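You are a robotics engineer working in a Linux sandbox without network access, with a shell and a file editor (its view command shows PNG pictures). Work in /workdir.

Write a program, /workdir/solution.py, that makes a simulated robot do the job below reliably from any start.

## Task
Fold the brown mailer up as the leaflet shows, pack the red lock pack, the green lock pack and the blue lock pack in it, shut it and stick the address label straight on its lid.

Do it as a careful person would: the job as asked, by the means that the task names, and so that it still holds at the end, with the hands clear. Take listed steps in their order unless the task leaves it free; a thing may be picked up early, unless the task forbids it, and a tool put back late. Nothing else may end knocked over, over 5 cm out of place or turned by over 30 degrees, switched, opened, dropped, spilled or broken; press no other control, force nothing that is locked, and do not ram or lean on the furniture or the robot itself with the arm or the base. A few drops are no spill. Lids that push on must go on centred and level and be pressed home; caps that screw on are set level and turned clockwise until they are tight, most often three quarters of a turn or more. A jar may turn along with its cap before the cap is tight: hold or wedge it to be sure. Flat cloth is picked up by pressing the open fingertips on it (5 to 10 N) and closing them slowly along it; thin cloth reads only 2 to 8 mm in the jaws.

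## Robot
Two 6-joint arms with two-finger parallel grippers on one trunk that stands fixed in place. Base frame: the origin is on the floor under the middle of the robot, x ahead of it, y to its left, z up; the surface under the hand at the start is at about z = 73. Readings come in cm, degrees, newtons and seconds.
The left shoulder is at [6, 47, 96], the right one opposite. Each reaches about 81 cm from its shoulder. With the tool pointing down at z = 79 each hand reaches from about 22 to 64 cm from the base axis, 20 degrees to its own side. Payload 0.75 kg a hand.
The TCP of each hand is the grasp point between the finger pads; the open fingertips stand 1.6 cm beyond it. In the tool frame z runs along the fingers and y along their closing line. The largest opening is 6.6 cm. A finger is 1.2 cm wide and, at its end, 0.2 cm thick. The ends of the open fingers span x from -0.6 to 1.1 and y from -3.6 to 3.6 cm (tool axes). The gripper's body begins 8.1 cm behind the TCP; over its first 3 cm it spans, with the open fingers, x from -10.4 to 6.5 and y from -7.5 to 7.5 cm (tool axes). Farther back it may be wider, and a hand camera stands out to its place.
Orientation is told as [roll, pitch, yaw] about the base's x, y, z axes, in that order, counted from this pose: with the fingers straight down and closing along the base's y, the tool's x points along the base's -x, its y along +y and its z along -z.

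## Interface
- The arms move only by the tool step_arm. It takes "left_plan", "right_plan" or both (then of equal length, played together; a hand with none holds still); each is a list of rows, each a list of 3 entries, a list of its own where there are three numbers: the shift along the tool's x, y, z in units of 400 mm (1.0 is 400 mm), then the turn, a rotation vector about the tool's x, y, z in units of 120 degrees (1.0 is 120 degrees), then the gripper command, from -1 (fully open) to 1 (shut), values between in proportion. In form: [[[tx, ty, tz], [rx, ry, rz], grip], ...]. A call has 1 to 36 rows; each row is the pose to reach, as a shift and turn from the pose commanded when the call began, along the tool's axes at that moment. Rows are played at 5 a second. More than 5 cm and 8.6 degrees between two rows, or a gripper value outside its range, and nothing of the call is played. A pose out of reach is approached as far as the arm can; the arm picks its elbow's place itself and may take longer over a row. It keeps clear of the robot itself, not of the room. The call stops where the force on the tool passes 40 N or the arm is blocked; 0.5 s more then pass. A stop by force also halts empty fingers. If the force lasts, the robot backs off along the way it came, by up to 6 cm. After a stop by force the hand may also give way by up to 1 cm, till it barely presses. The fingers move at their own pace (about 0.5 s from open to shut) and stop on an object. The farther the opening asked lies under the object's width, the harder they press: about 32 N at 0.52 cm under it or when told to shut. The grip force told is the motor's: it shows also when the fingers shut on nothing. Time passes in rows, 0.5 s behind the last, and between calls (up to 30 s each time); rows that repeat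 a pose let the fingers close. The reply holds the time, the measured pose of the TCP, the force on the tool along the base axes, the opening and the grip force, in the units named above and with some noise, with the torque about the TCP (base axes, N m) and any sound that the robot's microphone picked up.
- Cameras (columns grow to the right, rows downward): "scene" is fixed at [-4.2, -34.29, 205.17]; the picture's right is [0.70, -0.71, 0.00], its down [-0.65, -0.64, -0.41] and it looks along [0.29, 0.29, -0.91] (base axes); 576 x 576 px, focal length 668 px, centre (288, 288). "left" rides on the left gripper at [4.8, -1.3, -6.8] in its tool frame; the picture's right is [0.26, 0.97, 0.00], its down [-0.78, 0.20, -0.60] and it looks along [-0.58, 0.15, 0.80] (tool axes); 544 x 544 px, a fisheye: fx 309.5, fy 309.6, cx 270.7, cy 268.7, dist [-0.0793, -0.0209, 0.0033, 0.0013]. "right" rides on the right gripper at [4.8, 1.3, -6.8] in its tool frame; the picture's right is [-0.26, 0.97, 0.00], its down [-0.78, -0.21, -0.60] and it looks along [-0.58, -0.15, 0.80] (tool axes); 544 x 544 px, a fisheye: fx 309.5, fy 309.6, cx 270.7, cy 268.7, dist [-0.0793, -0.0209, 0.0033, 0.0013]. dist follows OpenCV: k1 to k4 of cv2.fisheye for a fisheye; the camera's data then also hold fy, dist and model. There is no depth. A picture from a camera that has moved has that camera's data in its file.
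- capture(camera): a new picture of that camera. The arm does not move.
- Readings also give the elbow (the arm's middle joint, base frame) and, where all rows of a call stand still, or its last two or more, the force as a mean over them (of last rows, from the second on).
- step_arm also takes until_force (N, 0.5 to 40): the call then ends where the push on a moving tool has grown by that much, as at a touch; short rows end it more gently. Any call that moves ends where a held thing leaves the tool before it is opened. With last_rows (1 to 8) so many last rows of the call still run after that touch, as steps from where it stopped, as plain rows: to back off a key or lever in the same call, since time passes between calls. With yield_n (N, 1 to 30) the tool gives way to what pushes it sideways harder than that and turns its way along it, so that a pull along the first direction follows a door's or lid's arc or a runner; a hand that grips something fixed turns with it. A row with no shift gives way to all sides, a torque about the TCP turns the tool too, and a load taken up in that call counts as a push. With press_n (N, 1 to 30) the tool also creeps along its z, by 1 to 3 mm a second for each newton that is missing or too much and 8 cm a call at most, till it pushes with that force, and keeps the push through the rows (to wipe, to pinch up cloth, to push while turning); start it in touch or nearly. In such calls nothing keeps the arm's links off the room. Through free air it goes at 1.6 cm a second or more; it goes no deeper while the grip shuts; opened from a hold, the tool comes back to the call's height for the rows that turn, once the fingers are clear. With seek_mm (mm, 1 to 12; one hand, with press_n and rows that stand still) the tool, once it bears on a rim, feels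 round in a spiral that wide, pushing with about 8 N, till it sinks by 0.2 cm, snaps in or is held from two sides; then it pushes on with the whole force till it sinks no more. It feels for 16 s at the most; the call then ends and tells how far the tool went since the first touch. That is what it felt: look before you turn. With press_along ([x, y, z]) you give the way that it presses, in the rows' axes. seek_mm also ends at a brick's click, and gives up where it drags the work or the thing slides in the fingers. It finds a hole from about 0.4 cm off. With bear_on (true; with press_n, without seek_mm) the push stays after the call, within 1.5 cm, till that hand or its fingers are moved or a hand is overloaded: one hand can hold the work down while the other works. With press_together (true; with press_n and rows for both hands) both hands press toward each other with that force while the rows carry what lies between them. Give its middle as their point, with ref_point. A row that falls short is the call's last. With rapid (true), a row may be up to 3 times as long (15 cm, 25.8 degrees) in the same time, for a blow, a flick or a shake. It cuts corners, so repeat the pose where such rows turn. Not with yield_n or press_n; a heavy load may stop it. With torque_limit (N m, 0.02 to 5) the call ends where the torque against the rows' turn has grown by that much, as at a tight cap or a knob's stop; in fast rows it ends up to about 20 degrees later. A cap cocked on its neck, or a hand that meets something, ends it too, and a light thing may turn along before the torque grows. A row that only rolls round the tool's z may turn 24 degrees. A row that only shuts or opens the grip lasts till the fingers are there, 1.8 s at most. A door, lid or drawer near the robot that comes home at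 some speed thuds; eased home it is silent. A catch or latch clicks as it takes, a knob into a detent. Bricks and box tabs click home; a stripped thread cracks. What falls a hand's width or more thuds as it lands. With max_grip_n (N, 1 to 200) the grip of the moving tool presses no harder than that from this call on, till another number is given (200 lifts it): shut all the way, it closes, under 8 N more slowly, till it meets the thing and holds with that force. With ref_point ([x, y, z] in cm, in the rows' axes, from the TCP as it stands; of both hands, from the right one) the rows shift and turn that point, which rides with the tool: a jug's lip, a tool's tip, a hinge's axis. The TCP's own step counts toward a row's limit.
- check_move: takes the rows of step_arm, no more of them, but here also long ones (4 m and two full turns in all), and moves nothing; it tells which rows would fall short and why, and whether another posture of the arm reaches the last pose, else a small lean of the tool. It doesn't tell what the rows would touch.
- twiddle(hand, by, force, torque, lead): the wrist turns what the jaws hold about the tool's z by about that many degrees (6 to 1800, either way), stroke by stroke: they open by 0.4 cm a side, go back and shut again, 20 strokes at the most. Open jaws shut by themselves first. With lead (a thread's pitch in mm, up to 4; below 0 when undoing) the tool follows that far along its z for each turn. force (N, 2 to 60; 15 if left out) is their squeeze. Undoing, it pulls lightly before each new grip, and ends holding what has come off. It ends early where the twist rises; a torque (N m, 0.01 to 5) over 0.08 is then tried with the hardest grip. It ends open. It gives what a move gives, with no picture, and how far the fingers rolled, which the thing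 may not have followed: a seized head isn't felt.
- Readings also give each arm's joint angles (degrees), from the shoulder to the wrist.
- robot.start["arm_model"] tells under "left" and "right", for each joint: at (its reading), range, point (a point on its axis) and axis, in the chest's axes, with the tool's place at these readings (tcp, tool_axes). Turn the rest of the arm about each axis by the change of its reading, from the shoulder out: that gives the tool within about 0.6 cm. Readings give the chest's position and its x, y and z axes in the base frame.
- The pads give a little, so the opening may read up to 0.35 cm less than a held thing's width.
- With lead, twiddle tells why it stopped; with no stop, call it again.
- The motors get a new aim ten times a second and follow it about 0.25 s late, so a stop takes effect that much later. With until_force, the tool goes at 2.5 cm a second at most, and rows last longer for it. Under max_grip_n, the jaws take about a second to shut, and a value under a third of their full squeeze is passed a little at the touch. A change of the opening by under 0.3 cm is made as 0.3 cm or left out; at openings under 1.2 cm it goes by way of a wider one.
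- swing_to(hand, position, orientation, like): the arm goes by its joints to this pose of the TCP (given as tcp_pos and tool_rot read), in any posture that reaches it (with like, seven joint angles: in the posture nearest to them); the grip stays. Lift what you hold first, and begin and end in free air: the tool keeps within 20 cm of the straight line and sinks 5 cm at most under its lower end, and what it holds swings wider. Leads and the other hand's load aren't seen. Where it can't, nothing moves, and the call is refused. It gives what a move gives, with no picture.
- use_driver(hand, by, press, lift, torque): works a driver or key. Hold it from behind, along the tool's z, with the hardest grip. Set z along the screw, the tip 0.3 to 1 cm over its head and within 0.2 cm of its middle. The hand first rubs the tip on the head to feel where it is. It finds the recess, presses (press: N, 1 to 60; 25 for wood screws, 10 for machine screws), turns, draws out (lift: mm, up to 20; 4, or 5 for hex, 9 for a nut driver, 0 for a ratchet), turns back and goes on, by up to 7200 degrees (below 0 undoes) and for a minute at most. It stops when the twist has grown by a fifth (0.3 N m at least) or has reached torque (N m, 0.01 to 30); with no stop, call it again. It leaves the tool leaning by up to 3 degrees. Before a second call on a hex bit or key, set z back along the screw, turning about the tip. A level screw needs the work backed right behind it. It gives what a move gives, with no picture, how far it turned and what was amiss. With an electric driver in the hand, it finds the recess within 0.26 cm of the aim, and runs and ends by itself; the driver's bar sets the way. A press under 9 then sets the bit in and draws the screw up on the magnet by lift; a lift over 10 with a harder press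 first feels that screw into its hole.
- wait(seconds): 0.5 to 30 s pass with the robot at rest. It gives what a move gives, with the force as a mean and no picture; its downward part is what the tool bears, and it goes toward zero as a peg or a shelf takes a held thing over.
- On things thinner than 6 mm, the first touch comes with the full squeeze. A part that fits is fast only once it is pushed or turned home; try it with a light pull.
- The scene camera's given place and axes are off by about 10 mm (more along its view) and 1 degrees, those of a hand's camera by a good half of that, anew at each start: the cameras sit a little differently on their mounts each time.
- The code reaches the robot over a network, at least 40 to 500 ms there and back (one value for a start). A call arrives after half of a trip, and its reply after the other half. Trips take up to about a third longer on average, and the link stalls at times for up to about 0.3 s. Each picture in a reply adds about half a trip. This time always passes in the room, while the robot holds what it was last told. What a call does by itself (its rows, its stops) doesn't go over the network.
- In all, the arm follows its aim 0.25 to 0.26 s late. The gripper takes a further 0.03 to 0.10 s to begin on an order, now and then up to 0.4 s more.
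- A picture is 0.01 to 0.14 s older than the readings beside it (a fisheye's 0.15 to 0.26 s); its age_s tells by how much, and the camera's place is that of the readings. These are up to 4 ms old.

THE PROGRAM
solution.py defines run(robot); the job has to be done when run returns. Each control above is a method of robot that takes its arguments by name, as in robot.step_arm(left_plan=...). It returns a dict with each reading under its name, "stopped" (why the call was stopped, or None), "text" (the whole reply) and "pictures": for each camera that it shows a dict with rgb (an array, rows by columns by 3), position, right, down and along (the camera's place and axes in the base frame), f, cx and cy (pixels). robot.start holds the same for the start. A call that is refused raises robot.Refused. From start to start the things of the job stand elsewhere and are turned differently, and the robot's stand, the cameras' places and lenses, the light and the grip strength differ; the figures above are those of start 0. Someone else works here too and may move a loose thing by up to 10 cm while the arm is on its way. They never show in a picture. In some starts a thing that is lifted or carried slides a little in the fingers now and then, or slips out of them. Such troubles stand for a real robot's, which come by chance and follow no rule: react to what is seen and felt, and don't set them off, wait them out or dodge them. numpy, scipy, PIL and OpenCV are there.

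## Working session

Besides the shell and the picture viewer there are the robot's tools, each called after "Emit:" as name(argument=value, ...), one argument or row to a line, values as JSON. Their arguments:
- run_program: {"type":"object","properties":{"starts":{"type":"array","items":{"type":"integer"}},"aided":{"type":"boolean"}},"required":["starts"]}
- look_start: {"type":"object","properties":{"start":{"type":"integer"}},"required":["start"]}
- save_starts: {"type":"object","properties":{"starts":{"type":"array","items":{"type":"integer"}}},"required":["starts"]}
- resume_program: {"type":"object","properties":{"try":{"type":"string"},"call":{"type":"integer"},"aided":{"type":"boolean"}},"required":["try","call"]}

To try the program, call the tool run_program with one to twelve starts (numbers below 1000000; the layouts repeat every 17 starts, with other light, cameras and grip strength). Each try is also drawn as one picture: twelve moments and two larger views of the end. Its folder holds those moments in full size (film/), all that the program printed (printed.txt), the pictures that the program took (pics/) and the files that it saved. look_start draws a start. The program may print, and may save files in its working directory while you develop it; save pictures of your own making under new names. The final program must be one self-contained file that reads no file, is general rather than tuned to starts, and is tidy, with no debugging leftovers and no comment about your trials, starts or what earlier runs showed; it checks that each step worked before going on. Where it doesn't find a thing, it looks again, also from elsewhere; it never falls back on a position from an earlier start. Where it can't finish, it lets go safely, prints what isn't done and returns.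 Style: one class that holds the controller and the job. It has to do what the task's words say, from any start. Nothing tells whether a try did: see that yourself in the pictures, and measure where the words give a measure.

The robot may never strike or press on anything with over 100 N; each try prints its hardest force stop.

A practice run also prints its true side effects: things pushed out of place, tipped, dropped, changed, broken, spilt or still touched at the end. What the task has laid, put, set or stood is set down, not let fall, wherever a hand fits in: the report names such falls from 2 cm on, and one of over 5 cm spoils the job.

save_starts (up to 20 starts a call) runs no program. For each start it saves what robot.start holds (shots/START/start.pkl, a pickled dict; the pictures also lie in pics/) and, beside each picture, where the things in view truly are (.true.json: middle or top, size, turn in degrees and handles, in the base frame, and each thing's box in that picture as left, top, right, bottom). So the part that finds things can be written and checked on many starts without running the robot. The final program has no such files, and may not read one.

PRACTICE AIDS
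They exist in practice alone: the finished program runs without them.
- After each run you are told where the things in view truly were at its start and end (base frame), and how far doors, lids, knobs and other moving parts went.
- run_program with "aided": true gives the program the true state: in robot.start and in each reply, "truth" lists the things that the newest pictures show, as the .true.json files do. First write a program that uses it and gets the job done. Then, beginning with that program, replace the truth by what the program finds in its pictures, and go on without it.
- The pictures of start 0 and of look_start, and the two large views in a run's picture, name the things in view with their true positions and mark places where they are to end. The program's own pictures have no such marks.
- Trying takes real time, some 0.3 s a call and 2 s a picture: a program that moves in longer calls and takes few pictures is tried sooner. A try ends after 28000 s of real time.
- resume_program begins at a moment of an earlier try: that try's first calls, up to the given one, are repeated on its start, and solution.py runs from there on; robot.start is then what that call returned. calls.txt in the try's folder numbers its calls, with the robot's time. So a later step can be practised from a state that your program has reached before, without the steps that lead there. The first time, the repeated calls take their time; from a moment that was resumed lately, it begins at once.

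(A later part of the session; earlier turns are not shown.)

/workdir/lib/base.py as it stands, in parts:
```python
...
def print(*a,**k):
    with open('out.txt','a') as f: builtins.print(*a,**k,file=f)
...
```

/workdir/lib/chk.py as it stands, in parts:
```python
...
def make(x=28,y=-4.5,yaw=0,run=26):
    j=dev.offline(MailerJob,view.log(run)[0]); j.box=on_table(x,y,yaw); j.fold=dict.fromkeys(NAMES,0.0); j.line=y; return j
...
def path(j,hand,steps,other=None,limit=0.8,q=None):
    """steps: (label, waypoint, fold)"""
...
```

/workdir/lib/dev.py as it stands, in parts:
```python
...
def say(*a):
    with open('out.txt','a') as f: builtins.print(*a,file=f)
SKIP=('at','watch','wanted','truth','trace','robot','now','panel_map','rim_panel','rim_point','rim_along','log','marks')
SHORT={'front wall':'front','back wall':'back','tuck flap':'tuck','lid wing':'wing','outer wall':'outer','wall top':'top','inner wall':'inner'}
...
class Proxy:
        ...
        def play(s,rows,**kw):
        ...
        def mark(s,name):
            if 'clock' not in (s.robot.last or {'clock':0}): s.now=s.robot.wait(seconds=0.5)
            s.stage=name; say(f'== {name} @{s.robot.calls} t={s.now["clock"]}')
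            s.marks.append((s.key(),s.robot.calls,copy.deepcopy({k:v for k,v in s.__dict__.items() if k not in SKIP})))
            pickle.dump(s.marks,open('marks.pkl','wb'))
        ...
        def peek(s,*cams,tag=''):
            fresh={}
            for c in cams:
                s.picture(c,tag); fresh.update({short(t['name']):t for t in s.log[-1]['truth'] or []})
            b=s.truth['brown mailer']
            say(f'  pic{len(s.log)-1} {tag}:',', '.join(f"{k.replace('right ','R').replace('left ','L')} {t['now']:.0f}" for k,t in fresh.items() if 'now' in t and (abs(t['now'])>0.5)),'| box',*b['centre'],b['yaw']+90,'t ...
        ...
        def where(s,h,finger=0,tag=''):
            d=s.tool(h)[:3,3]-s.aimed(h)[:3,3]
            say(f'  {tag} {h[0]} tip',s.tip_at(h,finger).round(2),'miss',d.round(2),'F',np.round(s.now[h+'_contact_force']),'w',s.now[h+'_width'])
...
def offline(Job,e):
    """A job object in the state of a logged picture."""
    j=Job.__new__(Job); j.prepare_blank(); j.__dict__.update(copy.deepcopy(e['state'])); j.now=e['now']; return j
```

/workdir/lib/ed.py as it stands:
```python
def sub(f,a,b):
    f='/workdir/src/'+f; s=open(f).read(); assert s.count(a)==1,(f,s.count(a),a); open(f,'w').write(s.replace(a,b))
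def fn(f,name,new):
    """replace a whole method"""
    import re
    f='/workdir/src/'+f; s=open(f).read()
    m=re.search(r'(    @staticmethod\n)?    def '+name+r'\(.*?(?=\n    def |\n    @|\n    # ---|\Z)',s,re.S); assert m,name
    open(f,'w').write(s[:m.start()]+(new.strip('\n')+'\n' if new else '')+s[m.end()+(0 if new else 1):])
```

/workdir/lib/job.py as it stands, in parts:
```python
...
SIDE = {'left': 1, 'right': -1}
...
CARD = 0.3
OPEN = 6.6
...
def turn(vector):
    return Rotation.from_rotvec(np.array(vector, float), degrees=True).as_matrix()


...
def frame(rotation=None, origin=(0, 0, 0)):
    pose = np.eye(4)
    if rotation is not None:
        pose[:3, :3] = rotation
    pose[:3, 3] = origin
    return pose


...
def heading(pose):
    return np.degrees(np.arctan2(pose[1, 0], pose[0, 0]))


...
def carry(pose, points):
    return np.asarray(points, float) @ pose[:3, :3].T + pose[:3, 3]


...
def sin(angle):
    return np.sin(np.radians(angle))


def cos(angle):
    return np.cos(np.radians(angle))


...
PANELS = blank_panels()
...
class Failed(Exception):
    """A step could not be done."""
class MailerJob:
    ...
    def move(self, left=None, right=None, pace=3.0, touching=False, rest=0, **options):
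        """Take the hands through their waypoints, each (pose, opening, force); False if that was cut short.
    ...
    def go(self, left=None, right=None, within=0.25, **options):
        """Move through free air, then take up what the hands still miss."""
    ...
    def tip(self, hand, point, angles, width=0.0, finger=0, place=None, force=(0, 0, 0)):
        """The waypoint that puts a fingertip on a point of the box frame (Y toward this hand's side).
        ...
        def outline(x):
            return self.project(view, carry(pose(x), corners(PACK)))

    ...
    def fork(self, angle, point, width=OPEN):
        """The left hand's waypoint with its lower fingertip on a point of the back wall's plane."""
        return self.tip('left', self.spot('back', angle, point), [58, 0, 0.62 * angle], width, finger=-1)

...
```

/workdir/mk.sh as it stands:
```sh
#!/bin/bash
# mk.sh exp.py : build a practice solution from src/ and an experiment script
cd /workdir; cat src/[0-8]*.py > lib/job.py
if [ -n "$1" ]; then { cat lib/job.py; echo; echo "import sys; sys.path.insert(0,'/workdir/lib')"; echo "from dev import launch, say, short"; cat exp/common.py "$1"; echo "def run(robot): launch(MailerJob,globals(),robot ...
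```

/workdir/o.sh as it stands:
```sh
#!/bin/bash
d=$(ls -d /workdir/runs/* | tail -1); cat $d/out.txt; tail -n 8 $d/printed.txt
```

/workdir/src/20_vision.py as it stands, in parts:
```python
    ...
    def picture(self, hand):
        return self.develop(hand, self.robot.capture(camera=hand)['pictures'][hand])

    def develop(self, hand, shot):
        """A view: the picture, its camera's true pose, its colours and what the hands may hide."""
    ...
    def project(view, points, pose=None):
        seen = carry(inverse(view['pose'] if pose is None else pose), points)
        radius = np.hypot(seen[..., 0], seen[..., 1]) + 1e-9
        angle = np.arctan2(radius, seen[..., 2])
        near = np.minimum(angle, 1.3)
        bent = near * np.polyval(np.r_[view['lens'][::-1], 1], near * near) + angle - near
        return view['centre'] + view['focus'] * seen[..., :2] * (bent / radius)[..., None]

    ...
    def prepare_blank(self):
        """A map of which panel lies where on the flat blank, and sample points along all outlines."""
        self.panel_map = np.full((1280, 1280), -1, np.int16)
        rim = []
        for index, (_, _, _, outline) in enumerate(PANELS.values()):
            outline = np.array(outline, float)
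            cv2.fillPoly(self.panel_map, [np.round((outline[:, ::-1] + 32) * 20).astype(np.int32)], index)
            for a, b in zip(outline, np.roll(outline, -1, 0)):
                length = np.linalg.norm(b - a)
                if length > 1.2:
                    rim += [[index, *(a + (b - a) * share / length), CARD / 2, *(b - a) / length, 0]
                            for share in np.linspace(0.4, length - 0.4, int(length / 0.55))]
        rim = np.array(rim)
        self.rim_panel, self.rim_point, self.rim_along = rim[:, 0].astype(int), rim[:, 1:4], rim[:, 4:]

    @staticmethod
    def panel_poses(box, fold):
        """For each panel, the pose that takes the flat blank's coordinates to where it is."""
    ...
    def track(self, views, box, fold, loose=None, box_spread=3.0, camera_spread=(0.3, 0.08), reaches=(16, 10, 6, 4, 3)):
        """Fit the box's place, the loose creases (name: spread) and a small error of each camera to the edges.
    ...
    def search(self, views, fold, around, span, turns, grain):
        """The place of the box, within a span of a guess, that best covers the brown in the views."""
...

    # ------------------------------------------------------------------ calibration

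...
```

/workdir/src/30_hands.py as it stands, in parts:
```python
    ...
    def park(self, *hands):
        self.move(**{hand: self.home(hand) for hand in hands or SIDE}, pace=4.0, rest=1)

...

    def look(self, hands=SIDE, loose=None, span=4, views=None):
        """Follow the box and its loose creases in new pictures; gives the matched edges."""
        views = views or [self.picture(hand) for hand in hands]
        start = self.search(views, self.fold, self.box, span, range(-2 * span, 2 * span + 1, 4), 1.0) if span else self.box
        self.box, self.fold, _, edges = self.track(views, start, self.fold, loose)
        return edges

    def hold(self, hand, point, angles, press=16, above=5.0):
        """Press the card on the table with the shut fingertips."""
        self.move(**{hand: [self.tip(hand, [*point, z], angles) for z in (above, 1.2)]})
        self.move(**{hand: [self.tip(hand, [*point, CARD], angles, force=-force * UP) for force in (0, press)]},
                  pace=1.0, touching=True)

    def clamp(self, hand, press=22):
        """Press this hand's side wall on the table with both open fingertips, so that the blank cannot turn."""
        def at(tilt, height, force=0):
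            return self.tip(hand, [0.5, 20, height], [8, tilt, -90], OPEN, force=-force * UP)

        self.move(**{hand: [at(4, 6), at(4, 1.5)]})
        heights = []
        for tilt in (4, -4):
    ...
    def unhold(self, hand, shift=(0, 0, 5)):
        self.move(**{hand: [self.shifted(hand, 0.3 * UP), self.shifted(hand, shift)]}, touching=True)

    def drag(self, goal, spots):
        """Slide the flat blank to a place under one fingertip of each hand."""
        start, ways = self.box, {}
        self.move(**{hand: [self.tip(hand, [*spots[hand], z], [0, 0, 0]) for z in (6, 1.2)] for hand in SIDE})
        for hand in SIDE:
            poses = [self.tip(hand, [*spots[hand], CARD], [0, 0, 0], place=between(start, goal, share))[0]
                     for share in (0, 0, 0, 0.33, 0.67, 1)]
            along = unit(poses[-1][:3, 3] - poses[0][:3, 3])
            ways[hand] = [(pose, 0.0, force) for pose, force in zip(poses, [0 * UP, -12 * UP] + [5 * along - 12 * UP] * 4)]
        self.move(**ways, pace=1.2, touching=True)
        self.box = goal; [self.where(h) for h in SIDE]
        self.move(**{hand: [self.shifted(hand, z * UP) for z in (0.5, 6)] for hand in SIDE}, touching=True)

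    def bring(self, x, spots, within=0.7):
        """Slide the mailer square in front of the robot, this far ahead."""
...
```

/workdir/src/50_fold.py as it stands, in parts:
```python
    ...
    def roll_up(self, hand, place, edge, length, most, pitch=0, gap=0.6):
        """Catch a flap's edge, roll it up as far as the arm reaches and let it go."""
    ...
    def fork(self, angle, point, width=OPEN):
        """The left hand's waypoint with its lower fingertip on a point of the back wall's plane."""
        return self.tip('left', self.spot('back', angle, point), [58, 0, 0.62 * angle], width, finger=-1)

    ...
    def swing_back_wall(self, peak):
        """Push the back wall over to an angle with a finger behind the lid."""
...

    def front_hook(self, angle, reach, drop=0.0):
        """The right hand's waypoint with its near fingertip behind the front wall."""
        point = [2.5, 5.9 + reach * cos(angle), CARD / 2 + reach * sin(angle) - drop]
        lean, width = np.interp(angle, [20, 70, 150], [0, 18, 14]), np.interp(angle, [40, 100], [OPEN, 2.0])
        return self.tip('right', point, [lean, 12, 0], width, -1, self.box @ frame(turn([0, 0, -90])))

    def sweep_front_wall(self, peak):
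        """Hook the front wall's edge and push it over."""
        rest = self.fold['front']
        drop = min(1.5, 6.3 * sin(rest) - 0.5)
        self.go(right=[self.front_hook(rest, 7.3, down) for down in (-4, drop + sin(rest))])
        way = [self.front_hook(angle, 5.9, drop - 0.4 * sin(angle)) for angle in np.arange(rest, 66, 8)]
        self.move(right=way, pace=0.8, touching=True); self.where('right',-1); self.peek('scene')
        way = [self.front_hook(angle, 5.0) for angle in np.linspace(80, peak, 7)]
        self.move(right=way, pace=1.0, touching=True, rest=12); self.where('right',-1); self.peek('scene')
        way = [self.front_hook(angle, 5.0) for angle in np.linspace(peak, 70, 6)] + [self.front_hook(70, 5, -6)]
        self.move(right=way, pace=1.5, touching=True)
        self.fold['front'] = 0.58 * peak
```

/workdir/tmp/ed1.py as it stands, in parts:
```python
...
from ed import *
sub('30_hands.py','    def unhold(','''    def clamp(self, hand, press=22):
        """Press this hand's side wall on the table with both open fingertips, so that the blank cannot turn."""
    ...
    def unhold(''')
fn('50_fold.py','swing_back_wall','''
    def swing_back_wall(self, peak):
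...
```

```bash
cd /workdir; cat > tmp/p5.py <<'E'
import sys; sys.path.insert(0,'/workdir/lib')
from chk import *
j=make(37.8,1); j.fold.update({'left wing':19,'back':38})
def hook(angle,reach,drop,Y,pitch):
    point = [Y, 5.9 + reach * cos(angle), CARD / 2 + reach * sin(angle) - drop]
    lean, width = np.interp(angle, [20, 70, 150], [0, 15, 10]), np.interp(angle, [40, 100], [OPEN, 2.0])
    return j.tip('right', point, [lean, pitch, 0], width, -1, j.box @ frame(turn([0, 0, -90])))
for HP,HA in (((2.5,2.5),(28,5,-75)),):
  H=j.tip('left',[*HP,0.3],HA); path(j,'left',[(a,H,{'front':a}) for a in (90,110,130,150)],limit=2)
  for Y,p in ((2.5,25),(2.5,-25),(-2.5,25)):
    print(Y,p); path(j,'right',[(a,hook(a,r,d,Y,p),{'front':a}) for a,r,d in ((17,7.3,1.3),(17,5.9,1.0),(40,5.9,1.1),(65,5.9,1),(100,5,0),(125,5,0),(150,5,0))],H,limit=1.5)
j.fold['front']=85; H=j.tip('right',[0.5,20,0.3],[8,0,-90],6.6)
for X,w in ((18.2,6.6),(16,6.6),(16,5)):
  print(X,w); S=[(th,j.fork(th,[X,Y,z],w),{'back':b,'lid':l}) for th,Y,z,b,l in ((36,17,-2,36,0),(36,8.5,-2,36,0),(104,7,0,100,8),(125,7,0,118,13),(140,7,0,130,17),(150,7,0,140,18))]
  path(j,'left',S,H,limit=1.5)
E
python3 tmp/p5.py
```

```text
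      90 reach 0.0 q [42 48 82 39 40 88] table 4.0 plat 15.4 xmax 49  {'f+:base': -0.2, 'f-:base': -0.2, 'f-:back': 1.8, 'rail:front': 1.7, 'rail:lid': 1.4, 'rail:Lfront ear': 1.8, 'rail:Lwing': 2.0}
     110 reach 0.0 q [42 48 82 39 40 88] table 4.0 plat 15.4 xmax 49  {'f+:base': -0.2, 'f-:base': -0.2, 'f-:back': 1.8, 'rail:front': 1.8, 'rail:lid': 1.4, 'rail:Lfront ear': 0.7, 'rail:Lwing': 2.0}
     130 reach 0.0 q [42 48 82 39 40 88] table 4.0 plat 15.4 xmax 49  {'f+:base': -0.2, 'f-:base': -0.2, 'f-:back': 1.8, 'rail:lid': 1.4, 'rail:Lfront ear': 1.5, 'rail:Lwing': 2.0}
     150 reach 0.0 q [42 48 82 39 40 88] table 4.0 plat 15.4 xmax 49  {'f+:base': -0.2, 'f+:front': 1.3, 's+:front': 1.8, 'f-:base': -0.2, 'f-:back': 1.8, 'rail:lid': 1.4, 'rail:Lwing': 2.0}
2.5 25
      17 reach 0.0 q [ 58  37 102  35  23 118] table 5.7 plat 2.7 xmax 36 hands 4.2 {'f+:base': 0.4, 'f+:front': 0.3, 'f-:front': 0.7}
      17 reach 0.0 q [ 57  38 100  35  24 117] table 5.6 plat 4.1 xmax 37 hands 3.1 {'f+:base': 0.3, 'f+:front': 0.8, 'f-:front': -0.4}
      40 reach 0.0 q [ 58  35 102  24  21 126] table 7.5 plat 4.0 xmax 38 hands 3.8 {'f-:front': -0.3}
      65 reach 0.0 q [ 60  32 104   7  17 141] table 8.7 plat 4.1 xmax 37 hands 3.7 {'f-:front': -0.0}
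     100 reach 0.0 q [ 57  33 101  10  19 135] table 9.3 plat 5.8 xmax 40 hands 3.7 {'f+:front': 1.5, 'f-:front': -0.2}
     125 reach 0.0 q [ 54  36  97  16  21 128] table 8.6 plat 8.0 xmax 42 hands 3.1 {'f+:front': 1.0, 'f-:front': -0.2}
     150 reach 0.0 q [ 52  39  93  20  23 123] table 7.0 plat 9.8 xmax 44 hands 2.7 {'f+:front': 0.7, 'f-:front': -0.2}
2.5 -25
      17 reach 0.0 q [ 68  67  39  -9  97 158] table 5.9 plat 2.7 xmax 36 hands 0.6 {'f+:base': 0.4, 'f+:front': 0.2, 'f-:front': 0.7}
      17 reach 0.2 q [ 66  69  36 -10  97 157] table 5.8 plat 4.1 xmax 37 hands -0.4 {'f+:base': 0.3, 'f+:front': 0.9, 'f-:front': -0.4}
      40 reach 0.0 q [ 67  66  38 -15  97 159] table 7.7 plat 3.9 xmax 38 hands -0.7 {'f-:front': -0.3}
      65 reach 0.0 q [ 69  62  42 -21  95 163] table 8.9 plat 4.0 xmax 37 hands 0.6 {'f-:front': -0.0}
     100 reach 0.0 q [ 67  65  35 -21  98 160] table 9.4 plat 5.7 xmax 39 hands 0.2 {'f+:front': 1.5, 'f-:front': -0.2}
     125 reach 0.4 q [ 65  69  30 -20  99 157] table 8.7 plat 8.0 xmax 42 hands -1.2 {'f+:front': 1.0, 'f-:front': -0.2}
     150 reach 1.1 q [ 63  69  32 -20  94 156] table 7.2 plat 9.7 xmax 43 hands -1.6 {'f+:front': 0.7, 'f-:front': -0.1}
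-2.5 25
      17 reach 0.0 q [ 62  43  90  26  27 130] table 5.7 plat 2.7 xmax 36 hands 1.2 {'f+:base': 0.4, 'f+:front': 0.2, 'f-:front': 0.7}
      17 reach 0.0 q [ 60  44  88  26  29 129] table 5.6 plat 4.1 xmax 37 hands 0.9 {'f+:base': 0.3, 'f+:front': 0.9, 'f-:front': -0.4}
      40 reach 0.0 q [ 61  41  89  16  26 137] table 7.5 plat 4.0 xmax 38 hands 0.4 {'f-:front': -0.3}
      65 reach 0.0 q [ 63  38  91   1  22 149] table 8.7 plat 4.1 xmax 37 hands 1.5 {'f-:front': -0.0}
     100 reach 0.0 q [ 60  39  88   4  25 144] table 9.3 plat 5.8 xmax 40 hands 0.8 {'f+:front': 1.5, 'f-:front': -0.2}
     125 reach 0.0 q [ 58  42  84   9  27 138] table 8.6 plat 8.0 xmax 42 hands -0.3 {'f+:front': 1.0, 'f-:front': -0.2}
     150 reach 0.0 q [ 56  46  81  13  28 133] table 7.0 plat 9.8 xmax 44 hands -0.5 {'f+:front': 0.7, 'f-:front': -0.2}
18.2 6.6
      36 reach 0.0 q [ 15  48  81  71  60 -52] table 6.4 plat 28.6 xmax 66 hands 28.4 {'f-:Lwing': 1.0}
      36 reach 0.0 q [ 24  52  72  72  55 -44] table 6.4 plat 28.6 xmax 66 hands 19.9 {'f+:Lwing': 0.9, 's+:Lwing': 1.5}
     104 reach 0.0 q [  34   26  112   90   45 -103] table 11.9 plat 12.2 xmax 46 hands 20.6 {'f+:lid': -0.3, 'f+:Lwing': -0.3, 's+:Lwing': 1.3}
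     125 reach 0.0 q [  38   25  121  102   43 -128] table 9.6 plat 7.6 xmax 41 hands 21.0 {'f+:lid': -0.3, 'f+:Lwing': -0.2, 'f-:tuck': 1.2}
     140 reach 0.0 q [  40   28  126  111   44 -147] table 7.3 plat 5.3 xmax 39 hands 21.1 {'f+:lid': -0.3, 'f+:Lwing': -0.3, 'f-:tuck': 1.0}
     150 reach 0.0 q [  41   31  128  117   46 -160] table 5.2 plat 4.0 xmax 37 hands 21.0 {'f+:front': 1.3, 'f+:lid': -0.3, 'f+:Lwing': -0.3, 'f-:tuck': 0.8}
16 6.6
      36 reach 0.0 q [ 15  47  87  74  58 -57] table 5.1 plat 26.8 xmax 64 hands 28.2 {'f-:Lwing': 1.0}
      36 reach 0.0 q [ 24  51  77  76  53 -49] table 5.1 plat 26.8 xmax 64 hands 19.8 {'f+:Lwing': 1.1, 's+:Lwing': 1.5}
     104 reach 0.0 q [  34   30  111   92   45 -106] table 9.7 plat 12.7 xmax 46 hands 20.3 {'f+:lid': -0.3, 'f+:Lwing': -0.3, 's+:Lwing': 1.3, 'fish:Lwing': 0.6}
     125 reach 0.0 q [  36   29  119  102   44 -130] table 7.8 plat 8.9 xmax 43 hands 20.7 {'f+:lid': -0.3, 'f+:Lwing': -0.3, 'f-:lid': 1.2, 'f-:tuck': 1.5, 'fish:Lwing': 1.4}
     140 reach 0.0 q [  38   31  123  109   45 -148] table 5.9 plat 7.0 xmax 40 hands 20.9 {'f+:lid': -0.4, 'f+:Lwing': -0.4, 'f-:lid': 0.8, 'f-:tuck': 1.4, 'f-:Lwing': 1.2}
     150 reach 0.0 q [  39   34  124  114   46 -159] table 4.1 plat 5.9 xmax 39 hands 20.9 {'f+:lid': -0.3, 'f+:Lwing': -0.4, 'f-:lid': 0.6, 'f-:tuck': 1.2, 'f-:Lwing': 0.7}
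16 5
      36 reach 0.0 q [ 15  48  86  74  59 -57] table 4.8 plat 27.1 xmax 64 hands 28.8 {'f-:Lwing': 0.8}
      36 reach 0.0 q [ 24  52  77  76  53 -49] table 4.8 plat 27.1 xmax 64 hands 20.4 {'f+:Lwing': 1.1, 's+:Lwing': 1.5, 'f-:lid': 1.3}
     104 reach 0.0 q [  33   31  110   91   45 -106] table 9.4 plat 13.4 xmax 47 hands 20.6 {'f+:lid': -0.3, 'f+:Lwing': -0.3, 's+:Lwing': 1.3, 'f-:lid': 1.3, 'f-:Lwing': 1.2, 'fish:Lwing': 0.6}
     125 reach 0.0 q [  36   30  117  101   45 -129] table 7.6 plat 9.7 xmax 44 hands 20.8 {'f+:lid': -0.3, 'f+:Lwing': -0.3, 'f-:lid': 0.8, 'f-:tuck': 1.5, 'f-:Lwing': 0.3, 's-:Lwing': 1.1, 'fish:Lwing': 1.4}
     140 reach 0.0 q [  37   32  121  108   45 -146] table 5.8 plat 7.8 xmax 41 hands 20.9 {'f+:lid': -0.4, 'f+:Lwing': -0.4, 'f-:front': 0.3, 'f-:lid': 0.6, 'f-:tuck': 1.4, 'f-:Lfront ear': 0.8, 'f-:Lwing': -0.3, 's-:Lwing': 0.9}
     150 reach 0.0 q [  38   34  123  112   46 -158] table 4.2 plat 6.7 xmax 40 hands 20.9 {'f+:lid': -0.3, 'f+:Lwing': -0.4, 'f-:front': 1.3, 'f-:lid': 0.4, 'f-:tuck': 1.2, 'f-:Lfront ear': 1.4, 'f-:Lwing': -0.7, 's-:Lwing': 1.1}
```

```bash
cd /workdir; python3 - <<'E'
import sys; sys.path.insert(0,'lib')
from ed import *
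sub('30_hands.py',"; [self.where(h) for h in SIDE]","")
sub('50_fold.py',"[58, 0, 0.62 * angle]","[58, 0, np.interp(angle, [0, 36, 150], [0, 40, 93])]")
sub('50_fold.py',"point = [2.5, 5.9","point = [3.2, 5.9")
sub('50_fold.py',"[0, 18, 14]","[0, 12, 8]")
sub('50_fold.py',"[lean, 12, 0]","[lean, 17, 0]")
E
cat > exp/e21.py <<'E'
def script(j):
    S={h:(1,18.5) for h in SIDE}
    if j.stage=='wing':
        j.clamp('right'); j.swing_back_wall(95); j.unhold('right'); j.park(); j.look(loose={'back':15,'left wing':8,'lid':4}); j.mark('half')
    if j.stage=='half':
        j.bring(37.5,S); j.look(loose={'back':10}); j.mark('half2')
    if j.stage=='half2':
        for k in range(4):
            peak=j.fold['front']+j.roll_up('right',j.box@frame(turn([0,0,-90])),(3.2,12.2),6.3,40,pitch=12,gap=0.4)
            j.fold['front']=max(j.fold['front'],0.5*(peak-13)); j.park('right'); j.look(loose={'front':8,'back':5})
            if j.fold['front']>11: break
        j.mark('front0')
    if j.stage=='front0':
        j.hold('left',(2.5,2.5),(26,5,-78),20); j.sweep_front_wall(150); j.unhold('left',(0,4,10)); j.park(); j.look(loose={'front':15,'back':5}); j.peek('scene'); j.mark('front')
    if j.stage=='front':
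        j.clamp('right'); j.swing_back_wall(153); j.unhold('right'); j.park(); j.look(loose={'back':15,'left wing':8,'lid':4,'front':5}); j.mark('back')
E
./mk.sh exp/e21.py
```

```text
(no output)
```

Emit:
resume_program(
  try="043_start4",
  call=136,
  aided=true,
)

```text
start 4: the program ran to its end; ended at 390 s after 32 calls; force stops 1, the hardest at 40 N; side effects: none; picture: runs/044_start4/film.png
truly, at the start (base frame, cm): brown mailer middle [28.7, -3.6, 73.1], turned -103.0 degrees; red lock pack middle [26.3, 26.7, 74.0], turned -96.0 degrees; brown mailer inside top [29.1, -3.6, 73.3], turned -103.0 degrees; green lock pack middle [37.5, 25.1, 74.0], turned 89.0 degrees; blue lock pack middle [45.9, 14.7, 74.0], turned -88.0 degrees; address label middle [49.5, -35.0, 80.5], turned -111.0 degrees; brown mailer left inner wall middle [33.1, 15.4, 73.1], turned to 0.0 degrees (shut 90.0, open 0.0); brown mailer left wall top middle [32.3, 12.0, 73.1], turned to 0.0 degrees (shut 90.0, open 0.0); brown mailer left back ear middle [40.0, 5.7, 73.1], turned to 0.0 degrees (shut 90.0, open 0.0); brown mailer left outer wall middle [31.5, 8.6, 73.1], turned to -0.0 degrees (shut 90.0, open 0.0); brown mailer right back ear middle [34.7, -16.9, 73.1], turned to 0.0 degrees (shut 90.0, open 0.0); brown mailer left lid wing middle [48.6, 2.6, 73.1], turned to 0.0 degrees (shut 90.0, open 0.0); brown mailer right outer wall middle [25.8, -15.7, 73.1], turned to -0.0 degrees (shut 90.0, open 0.0); brown mailer right wall top middle [25.0, -19.1, 73.1], turned to 0.0 degrees (shut 90.0, open 0.0); brown mailer back wall middle [37.5, -5.6, 73.1], turned to -0.0 degrees (shut 90.0, open 0.0); brown mailer right inner wall middle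 [24.3, -22.5, 73.1], turned to 0.0 degrees (shut 90.0, open 0.0)
truly, at the end (base frame, cm): brown mailer middle [38.8, 1.3, 73.1], turned -88.0 degrees; red lock pack middle [55.7, 18.9, 76.0], turned 180.0 degrees; brown mailer inside top [39.2, 1.3, 73.3], turned -88.0 degrees; green lock pack middle [55.7, 19.8, 74.0], turned -179.0 degrees; blue lock pack middle [56.9, 27.0, 74.0], turned 0.0 degrees; address label middle [49.5, -35.0, 80.5], turned -111.0 degrees; brown mailer left lid wing middle [46.7, 11.9, 85.1], turned to 18.3 degrees (shut 90.0, open 0.0); brown mailer right lid wing middle [48.0, -9.0, 84.9], turned to 0.1 degrees (shut 90.0, open 0.0); brown mailer tuck flap middle [49.8, 1.6, 93.1], turned to 0.2 degrees (shut 90.0, open 0.0); brown mailer right back ear middle [45.9, -10.2, 76.1], turned to -0.8 degrees (shut 90.0, open 0.0); brown mailer right inner wall middle [39.4, -18.1, 73.1], turned to 0.3 degrees (shut 90.0, open 0.0); brown mailer right wall top middle [39.3, -14.7, 73.2], turned to -0.4 degrees (shut 90.0, open 0.0); brown mailer left back ear middle [45.2, 13.1, 76.1], turned to -0.8 degrees (shut 90.0, open 0.0); brown mailer lid middle [47.7, 1.5, 84.8], turned to 1.1 degrees (shut 90.0, open 0.0); brown mailer right outer wall middle [39.2, -11.2, 73.2], turned to 0.0 degrees (shut 90.0, open 0.0); brown mailer left inner wall middle [38.3, 20.7, 73.2], turned to -0.0 degrees (shut 90.0, open 0.0)
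truly, parts that move: brown mailer left inner wall turns from 90 (shut) to 0 (open) degrees: 0 at the start, 0 to 0.2 on the way, -0 at the end; brown mailer left wall top turns from 90 (shut) to 0 (open) degrees: 0 at the start, -0.2 to 0 on the way, -0.2 at the end; brown mailer left back ear turns from 90 (shut) to 0 (open) degrees: 0 at the start, -0.8 to 0.2 on the way, -0.8 at the end; brown mailer left outer wall turns from 90 (shut) to 0 (open) degrees: -0 at the start, -0.3 to 0.2 on the way, 0.2 at the end; brown mailer right back ear turns from 90 (shut) to 0 (open) degrees: 0 at the start, -5.5 to 0.3 on the way, -0.8 at the end; brown mailer left lid wing turns from 90 (shut) to 0 (open) degrees: 0 at the start, 0 to 28.5 on the way, 18.3 at the end; brown mailer right outer wall turns from 90 (shut) to 0 (open) degrees: -0 at the start, -0.1 to 2.4 on the way, 0 at the end; brown mailer right wall top turns from 90 (shut) to 0 (open) degrees: 0 at the start, -0.6 to 2.9 on the way, -0.4 at the end
```

```bash
cd /workdir; ./o.sh; python3 lib/view.py - "range(len(L))" 4 380
```

```text
resumed 0.03 043_start4 front0
   !142 [321.4] stopped in row 10 (left hand): the force on the tool passed its limit at 40 N (the readings are from after the stop); the commanded pose is now the measured one
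   r tip [-10.92   2.87   3.19] miss [0. 0. 0.] F [-5. -8.  2.] w 5.07
  pic0 : front 16, back 37, Rfront ear 1, Lwing 18 | box 38.8 1.0 73.2 1.0 tilt 0
   r tip [-1.36  3.19  2.53] miss [ 0.19 -0.01 -0.13] F [-7. -7.  3.] w 1.97
  pic1 : back 37, front 16, Rfront ear 1 | box 38.8 1.0 73.2 1.0 tilt 0
  look3 [39.   1.3] 0.5 err [ 0.2  0.3 -0.5] good 553/706 front 80/None back 36/None
  pic4 : Lwing 18, Rfront ear 1 | box 38.8 1.0 73.2 1.0 tilt 0
== front @152 t=344.3
   clamp right [0.26 0.28] 0.1 [np.float64(0.25), np.float64(0.32)] [-12.9, -9.9, 32.3] [0.06, -0.76, -0.14]
  pic5 peak: Lwing 18, lid 11, Rback ear -6, front 16 | box 38.8 1.1 73.2 1.0 tilt 0
  look7 [39.   1.5] 1.6 err [ 0.2  0.2 -0.4] good 520/685 back 75/None Lwing 18/18 lid 1/1 front 79/None
== back @168 t=389.5
end @168 t=389.5
```

View /workdir/tmp/a.png

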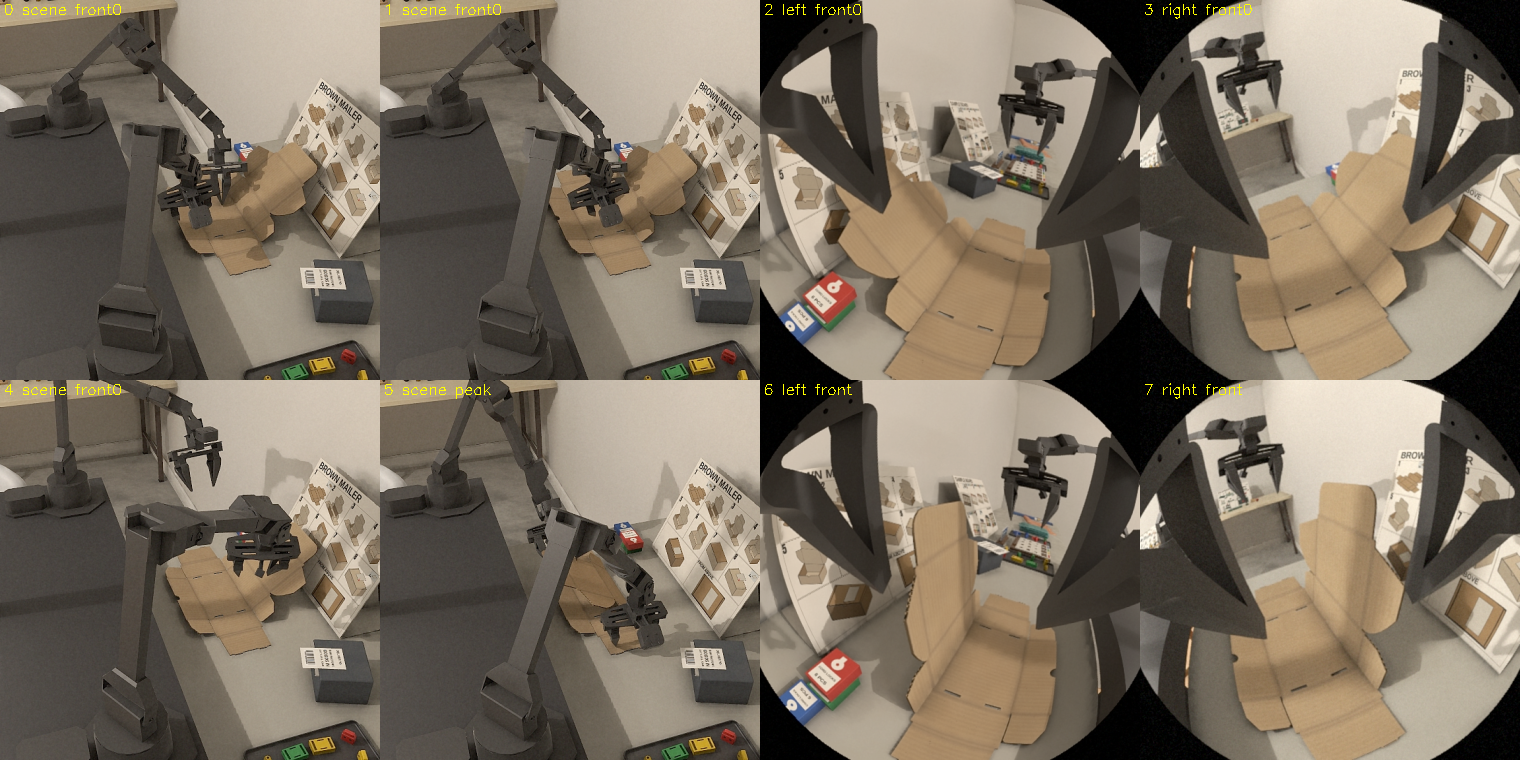

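```bash
cd /workdir; python3 - <<'E'
import sys; sys.path.insert(0,'lib')
from ed import *
sub('20_vision.py','''        rim = np.array(rim)
''','''        rim = np.array(rim)
        self.rings = [np.array([[*np.add(a, np.subtract(b, a) * share), CARD / 2] for a, b in zip(outline, outline[1:] + outline[:1])
                                for share in (0, 0.25, 0.5, 0.75)]) for *_, outline in PANELS.values()]
''')
sub('20_vision.py','''    # ------------------------------------------------------------------ calibration''','''    def cover(self, views, box, fold):
        """How many more brown pixels than others the mailer would cover in these views."""
        points = [carry(pose, ring) for pose, ring in zip(self.panel_poses(box, fold), self.rings)]
        ends, total = np.cumsum([len(ring) for ring in self.rings])[:-1], 0.0
        for view in views:
            mask = np.zeros(view['card'].shape, np.uint8)
            for ring in np.split(np.round(self.project(view, np.concatenate(points)) * 4).astype(np.int32), ends):
                cv2.fillPoly(mask, [ring], 1, shift=2)
            total += ((2 * view['card'] - 1) * (1 - view['hidden']))[mask > 0].sum()
        return total

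    def scan(self, views, box, fold, name):
        """The angle of a crease that suits the outline in the views best; in doubt, the nearest to the expected one."""
        angles = np.r_[fold[name], np.arange(0, 126, 5.0)]
        covers = [self.cover(views, box, {**fold, name: angle}) - 4 * abs(angle - fold[name]) for angle in angles]
        return angles[np.argmax(covers)]

    # ------------------------------------------------------------------ calibration''')
fn('30_hands.py','look','''
    def look(self, hands=SIDE, loose=None, span=4, views=None):
        """Follow the box and its loose creases (name: how unsure) in new pictures; gives the matched edges."""
        loose = loose or {}
        for wide in (False, True, True):
            views, box, fold = views or [self.picture(hand) for hand in hands], self.box, dict(self.fold)
            for reach, grain in [(12, 2.0)] * wide + [(span, 1.0)] * (span > 0):
                box = self.search(views, fold, box, reach, np.arange(-2, 2.1, 0.5 / grain) * reach * grain, grain)
                for name in loose:
                    fold[name] = self.scan(views, box, fold, name) if loose[name] > 9 else fold[name]
            box, fold, _, edges = self.track(views, box, fold, loose)
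            if edges['good'][edges['free']].mean() > 0.55:
                self.box, self.fold = box, fold
                return edges
            say('   poor look',edges['good'][edges['free']].mean())
            if wide:
                self.park(*hands)
                views = None
        raise Failed('the mailer was lost from sight')
''')
fn('50_fold.py','front_hook','''
    def front_hook(self, angle, reach, drop=0.0, width=2.0):
        """The right hand's waypoint with its near fingertip behind the front wall."""
        point = [3.2, 5.9 + reach * cos(angle), CARD / 2 + reach * sin(angle) - drop]
        lean = np.interp(angle, [20, 60, 150], [2, 14, 8])
        return self.tip('right', point, [lean, 17, 0], width, -1, self.box @ frame(turn([0, 0, -90])))
''')
fn('50_fold.py','sweep_front_wall','''
    def sweep_front_wall(self, peak):
        """Hook the front wall's edge and push it over."""
        rest = self.fold['front']
        drop = min(1.3, 6.3 * sin(rest) - 0.6)
        self.go(right=[self.front_hook(rest, 7.0, down, OPEN) for down in (-4, drop + 0.7 * sin(rest))])
        self.play([{'right': (self.sent['right'], 3.0)}], max_grip_n=4)
        width = self.now['right_width']; self.where('right',-1); self.where('left'); self.peek('right')
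        reach = 7.1 - (OPEN - width) / 2
        way = [self.front_hook(angle, reach, drop - 0.6 * max(0, sin(angle) - sin(rest)), width) for angle in np.arange(rest + 2, 58, 5)]
        self.move(right=[(pose, 3.0, force) for pose, _, force in way], pace=0.8, touching=True); self.where('right',-1); self.where('left'); self.peek('right')
        way = [self.front_hook(angle, 5.0, width=3.0) for angle in np.linspace(72, peak, 8)]
        self.move(right=way, pace=1.0, touching=True, rest=12, max_grip_n=200); self.where('right',-1); self.peek('right')
        way = [self.front_hook(angle, 5.0, width=3.0) for angle in np.linspace(peak, 70, 6)] + [self.front_hook(70, 5, -6, 3.0)]
        self.move(right=way, pace=1.5, touching=True)
        self.fold['front'] = 0.58 * peak
''')
E
sed -i "s/(26,5,-78),20/(26,5,-78),15/; s/j.mark('front')/j.mark('front'); assert j.fold['front']>60/" exp/e21.py; sed -i "s/'rim_along',/'rim_along','rings',/" lib/dev.py; ./mk.sh exp/e21.py
cat > tmp/t1.py <<'E'
import sys,time; sys.path.insert(0,'/workdir/lib')
from chk import *
job.say=print
for run,ii,loose in ((44,(2,3),{'front':15,'back':5}),(43,(18,19),{'front':15,'back':5}),(41,(12,13),{'back':15,'left wing':8,'lid':4})):
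    L=view.log(run); V=[]
    for i in ii:
        j=dev.offline(MailerJob,L[i]); V.append(j.develop(L[i]['cam'],L[i]['pic']))
    t=time.time(); e=j.look(loose=loose,views=V); print(j.box[:2,3],heading(j.box),{k:round(j.fold[k]) for k in loose},e['good'][e['free']].mean(),time.time()-t)
E
python3 tmp/t1.py
```

```text
[38.9  1.3] 0.49805998824073966 {'front': 21, 'back': 36} 0.9170731707317074 0.1532278060913086
   poor look 0.4547563805104408
[45.8  1.6] 20.118155730054802 {'front': 18, 'back': 74} 0.9653579676674365 0.44340968132019043
   poor look 0.10485933503836317
[25.1 -4.2] 30.35603788805711 {'back': 46, 'left wing': 19, 'lid': 2} 0.9457364341085271 0.42849302291870117
```

Emit:
resume_program(
  try="043_start4",
  call=136,
  aided=true,
)

```text
start 4: the program ran to its end; ended at 388 s after 32 calls; force stops 0; side effects: none; picture: runs/045_start4/film.png
truly, at the start (base frame, cm): brown mailer middle [28.7, -3.6, 73.1], turned -103.0 degrees; red lock pack middle [26.3, 26.7, 74.0], turned -96.0 degrees; brown mailer inside top [29.1, -3.6, 73.3], turned -103.0 degrees; green lock pack middle [37.5, 25.1, 74.0], turned 89.0 degrees; blue lock pack middle [45.9, 14.7, 74.0], turned -88.0 degrees; address label middle [49.5, -35.0, 80.5], turned -111.0 degrees; brown mailer left inner wall middle [33.1, 15.4, 73.1], turned to 0.0 degrees (shut 90.0, open 0.0); brown mailer left wall top middle [32.3, 12.0, 73.1], turned to 0.0 degrees (shut 90.0, open 0.0); brown mailer left back ear middle [40.0, 5.7, 73.1], turned to 0.0 degrees (shut 90.0, open 0.0); brown mailer left outer wall middle [31.5, 8.6, 73.1], turned to -0.0 degrees (shut 90.0, open 0.0); brown mailer right back ear middle [34.7, -16.9, 73.1], turned to 0.0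 degrees (shut 90.0, open 0.0); brown mailer left lid wing middle [48.6, 2.6, 73.1], turned to 0.0 degrees (shut 90.0, open 0.0); brown mailer right outer wall middle [25.8, -15.7, 73.1], turned to -0.0 degrees (shut 90.0, open 0.0); brown mailer right wall top middle [25.0, -19.1, 73.1], turned to 0.0 degrees (shut 90.0, open 0.0); brown mailer back wall middle [37.5, -5.6, 73.1], turned to -0.0 degrees (shut 90.0, open 0.0); brown mailer right inner wall middle [24.3, -22.5, 73.1], turned to 0.0 degrees (shut 90.0, open 0.0)
truly, at the end (base frame, cm): brown mailer middle [37.8, 1.2, 73.2], turned -89.0 degrees; red lock pack middle [55.7, 18.9, 76.0], turned 180.0 degrees; brown mailer inside top [38.2, 1.2, 73.3], turned -89.0 degrees; green lock pack middle [55.7, 19.8, 74.0], turned -179.0 degrees; blue lock pack middle [56.9, 27.0, 74.0], turned 0.0 degrees; address label middle [49.5, -35.0, 80.5], turned -111.0 degrees; brown mailer left lid wing middle [44.2, 11.7, 85.2], turned to 14.1 degrees (shut 90.0, open 0.0); brown mailer right lid wing middle [45.0, -9.3, 85.2], turned to 0.1 degrees (shut 90.0, open 0.0); brown mailer tuck flap middle [45.0, 1.3, 93.6], turned to 0.2 degrees (shut 90.0, open 0.0); brown mailer left back ear middle [44.2, 12.9, 76.1], turned to -0.8 degrees (shut 90.0, open 0.0); brown mailer right back ear middle [44.4, -10.3, 76.1], turned to -0.8 degrees (shut 90.0, open 0.0); brown mailer lid middle [44.9, 1.3, 85.1], turned to 9.7 degrees (shut 90.0, open 0.0); brown mailer right inner wall middle [38.0, -18.2, 73.2], turned to 0.5 degrees (shut 90.0, open 0.0); brown mailer right wall top middle [37.9, -14.8, 73.2], turned to -0.5 degrees (shut 90.0, open 0.0); brown mailer left inner wall middle [37.6, 20.6, 73.2], turned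 to -0.0 degrees (shut 90.0, open 0.0); brown mailer left front ear middle [31.0, 12.8, 76.1], turned to -0.5 degrees (shut 90.0, open 0.0)
truly, parts that move: brown mailer left inner wall turns from 90 (shut) to 0 (open) degrees: 0 at the start, 0 to 0 on the way, -0 at the end; brown mailer left wall top turns from 90 (shut) to 0 (open) degrees: 0 at the start, -0.2 to 0 on the way, -0.2 at the end; brown mailer left back ear turns from 90 (shut) to 0 (open) degrees: 0 at the start, -0.8 to 0.1 on the way, -0.8 at the end; brown mailer left outer wall turns from 90 (shut) to 0 (open) degrees: -0 at the start, -0 to 0.8 on the way, 0.1 at the end; brown mailer right back ear turns from 90 (shut) to 0 (open) degrees: 0 at the start, -10 to 0.3 on the way, -0.8 at the end; brown mailer left lid wing turns from 90 (shut) to 0 (open) degrees: 0 at the start, 0 to 18.4 on the way, 14.1 at the end; brown mailer right outer wall turns from 90 (shut) to 0 (open) degrees: -0 at the start, -0 to 0.2 on the way, -0 at the end; brown mailer right wall top turns from 90 (shut) to 0 (open) degrees: 0 at the start, -0.5 to 0 on the way, -0.5 at the end
```

```bash
cd /workdir; ./o.sh; python3 lib/view.py - "range(len(L))" 4 380
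```

```text
resumed 0.03 043_start4 front0
   r tip [-11.76   2.8    0.95] miss [-0.97  0.45 -0.04] F [-1.  4. -3.] w 3.09
   l tip [2.66 2.54 0.17] miss [ 0.16  0.05 -0.14] F [ 4. -4. 18.] w 0.0
  pic0 : front 16, back 37, Rfront ear 1, Louter 1, Lwing 18 | box 38.2 1.1 73.1 -1.0 tilt 0
   r tip [-10.39   2.81   3.3 ] miss [-1.49  0.47 -0.3 ] F [-0.  9. -5.] w 3.06
   l tip [2.66 2.55 0.17] miss [ 0.16  0.06 -0.14] F [ 4. -4. 18.] w 0.0
  pic1 : front 41, back 37, Rfront ear 1, Louter 1, Lwing 18 | box 38.2 1.1 73.1 -1.0 tilt 0
   r tip [-2.16  2.34  3.3 ] miss [-0.55  0.88  0.65] F [-11. -10.   8.] w 3.03
  pic2 : front 140, back 37, Rfront ear -10, Lfront ear -10 | box 38.2 1.1 73.1 -1.0 tilt 0
  look4 [38.4  1.4] -0.6 err [ 0.2  0.2 -0.6] good 636/704 front 78/None back 36/None
  pic5 : Lwing 18 | box 38.2 1.2 73.1 0.0 tilt 0
== front @154 t=345.9
   clamp right [0.28 0.28] -0.0 [np.float64(0.28), np.float64(0.31)] [-6.9, -5.4, 25.5] [0.1, 0.14, -0.07]
  pic6 peak: Lwing 8, Rback ear -10, lid 23, front 75 | box 37.8 1.2 73.2 0.0 tilt 0
  look8 [38.   1.5] 0.5 err [ 0.2  0.3 -0.5] good 634/783 back 79/None Lwing 14/14 lid 9/10 front 74/None
== back @168 t=388.3
end @168 t=388.3
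```

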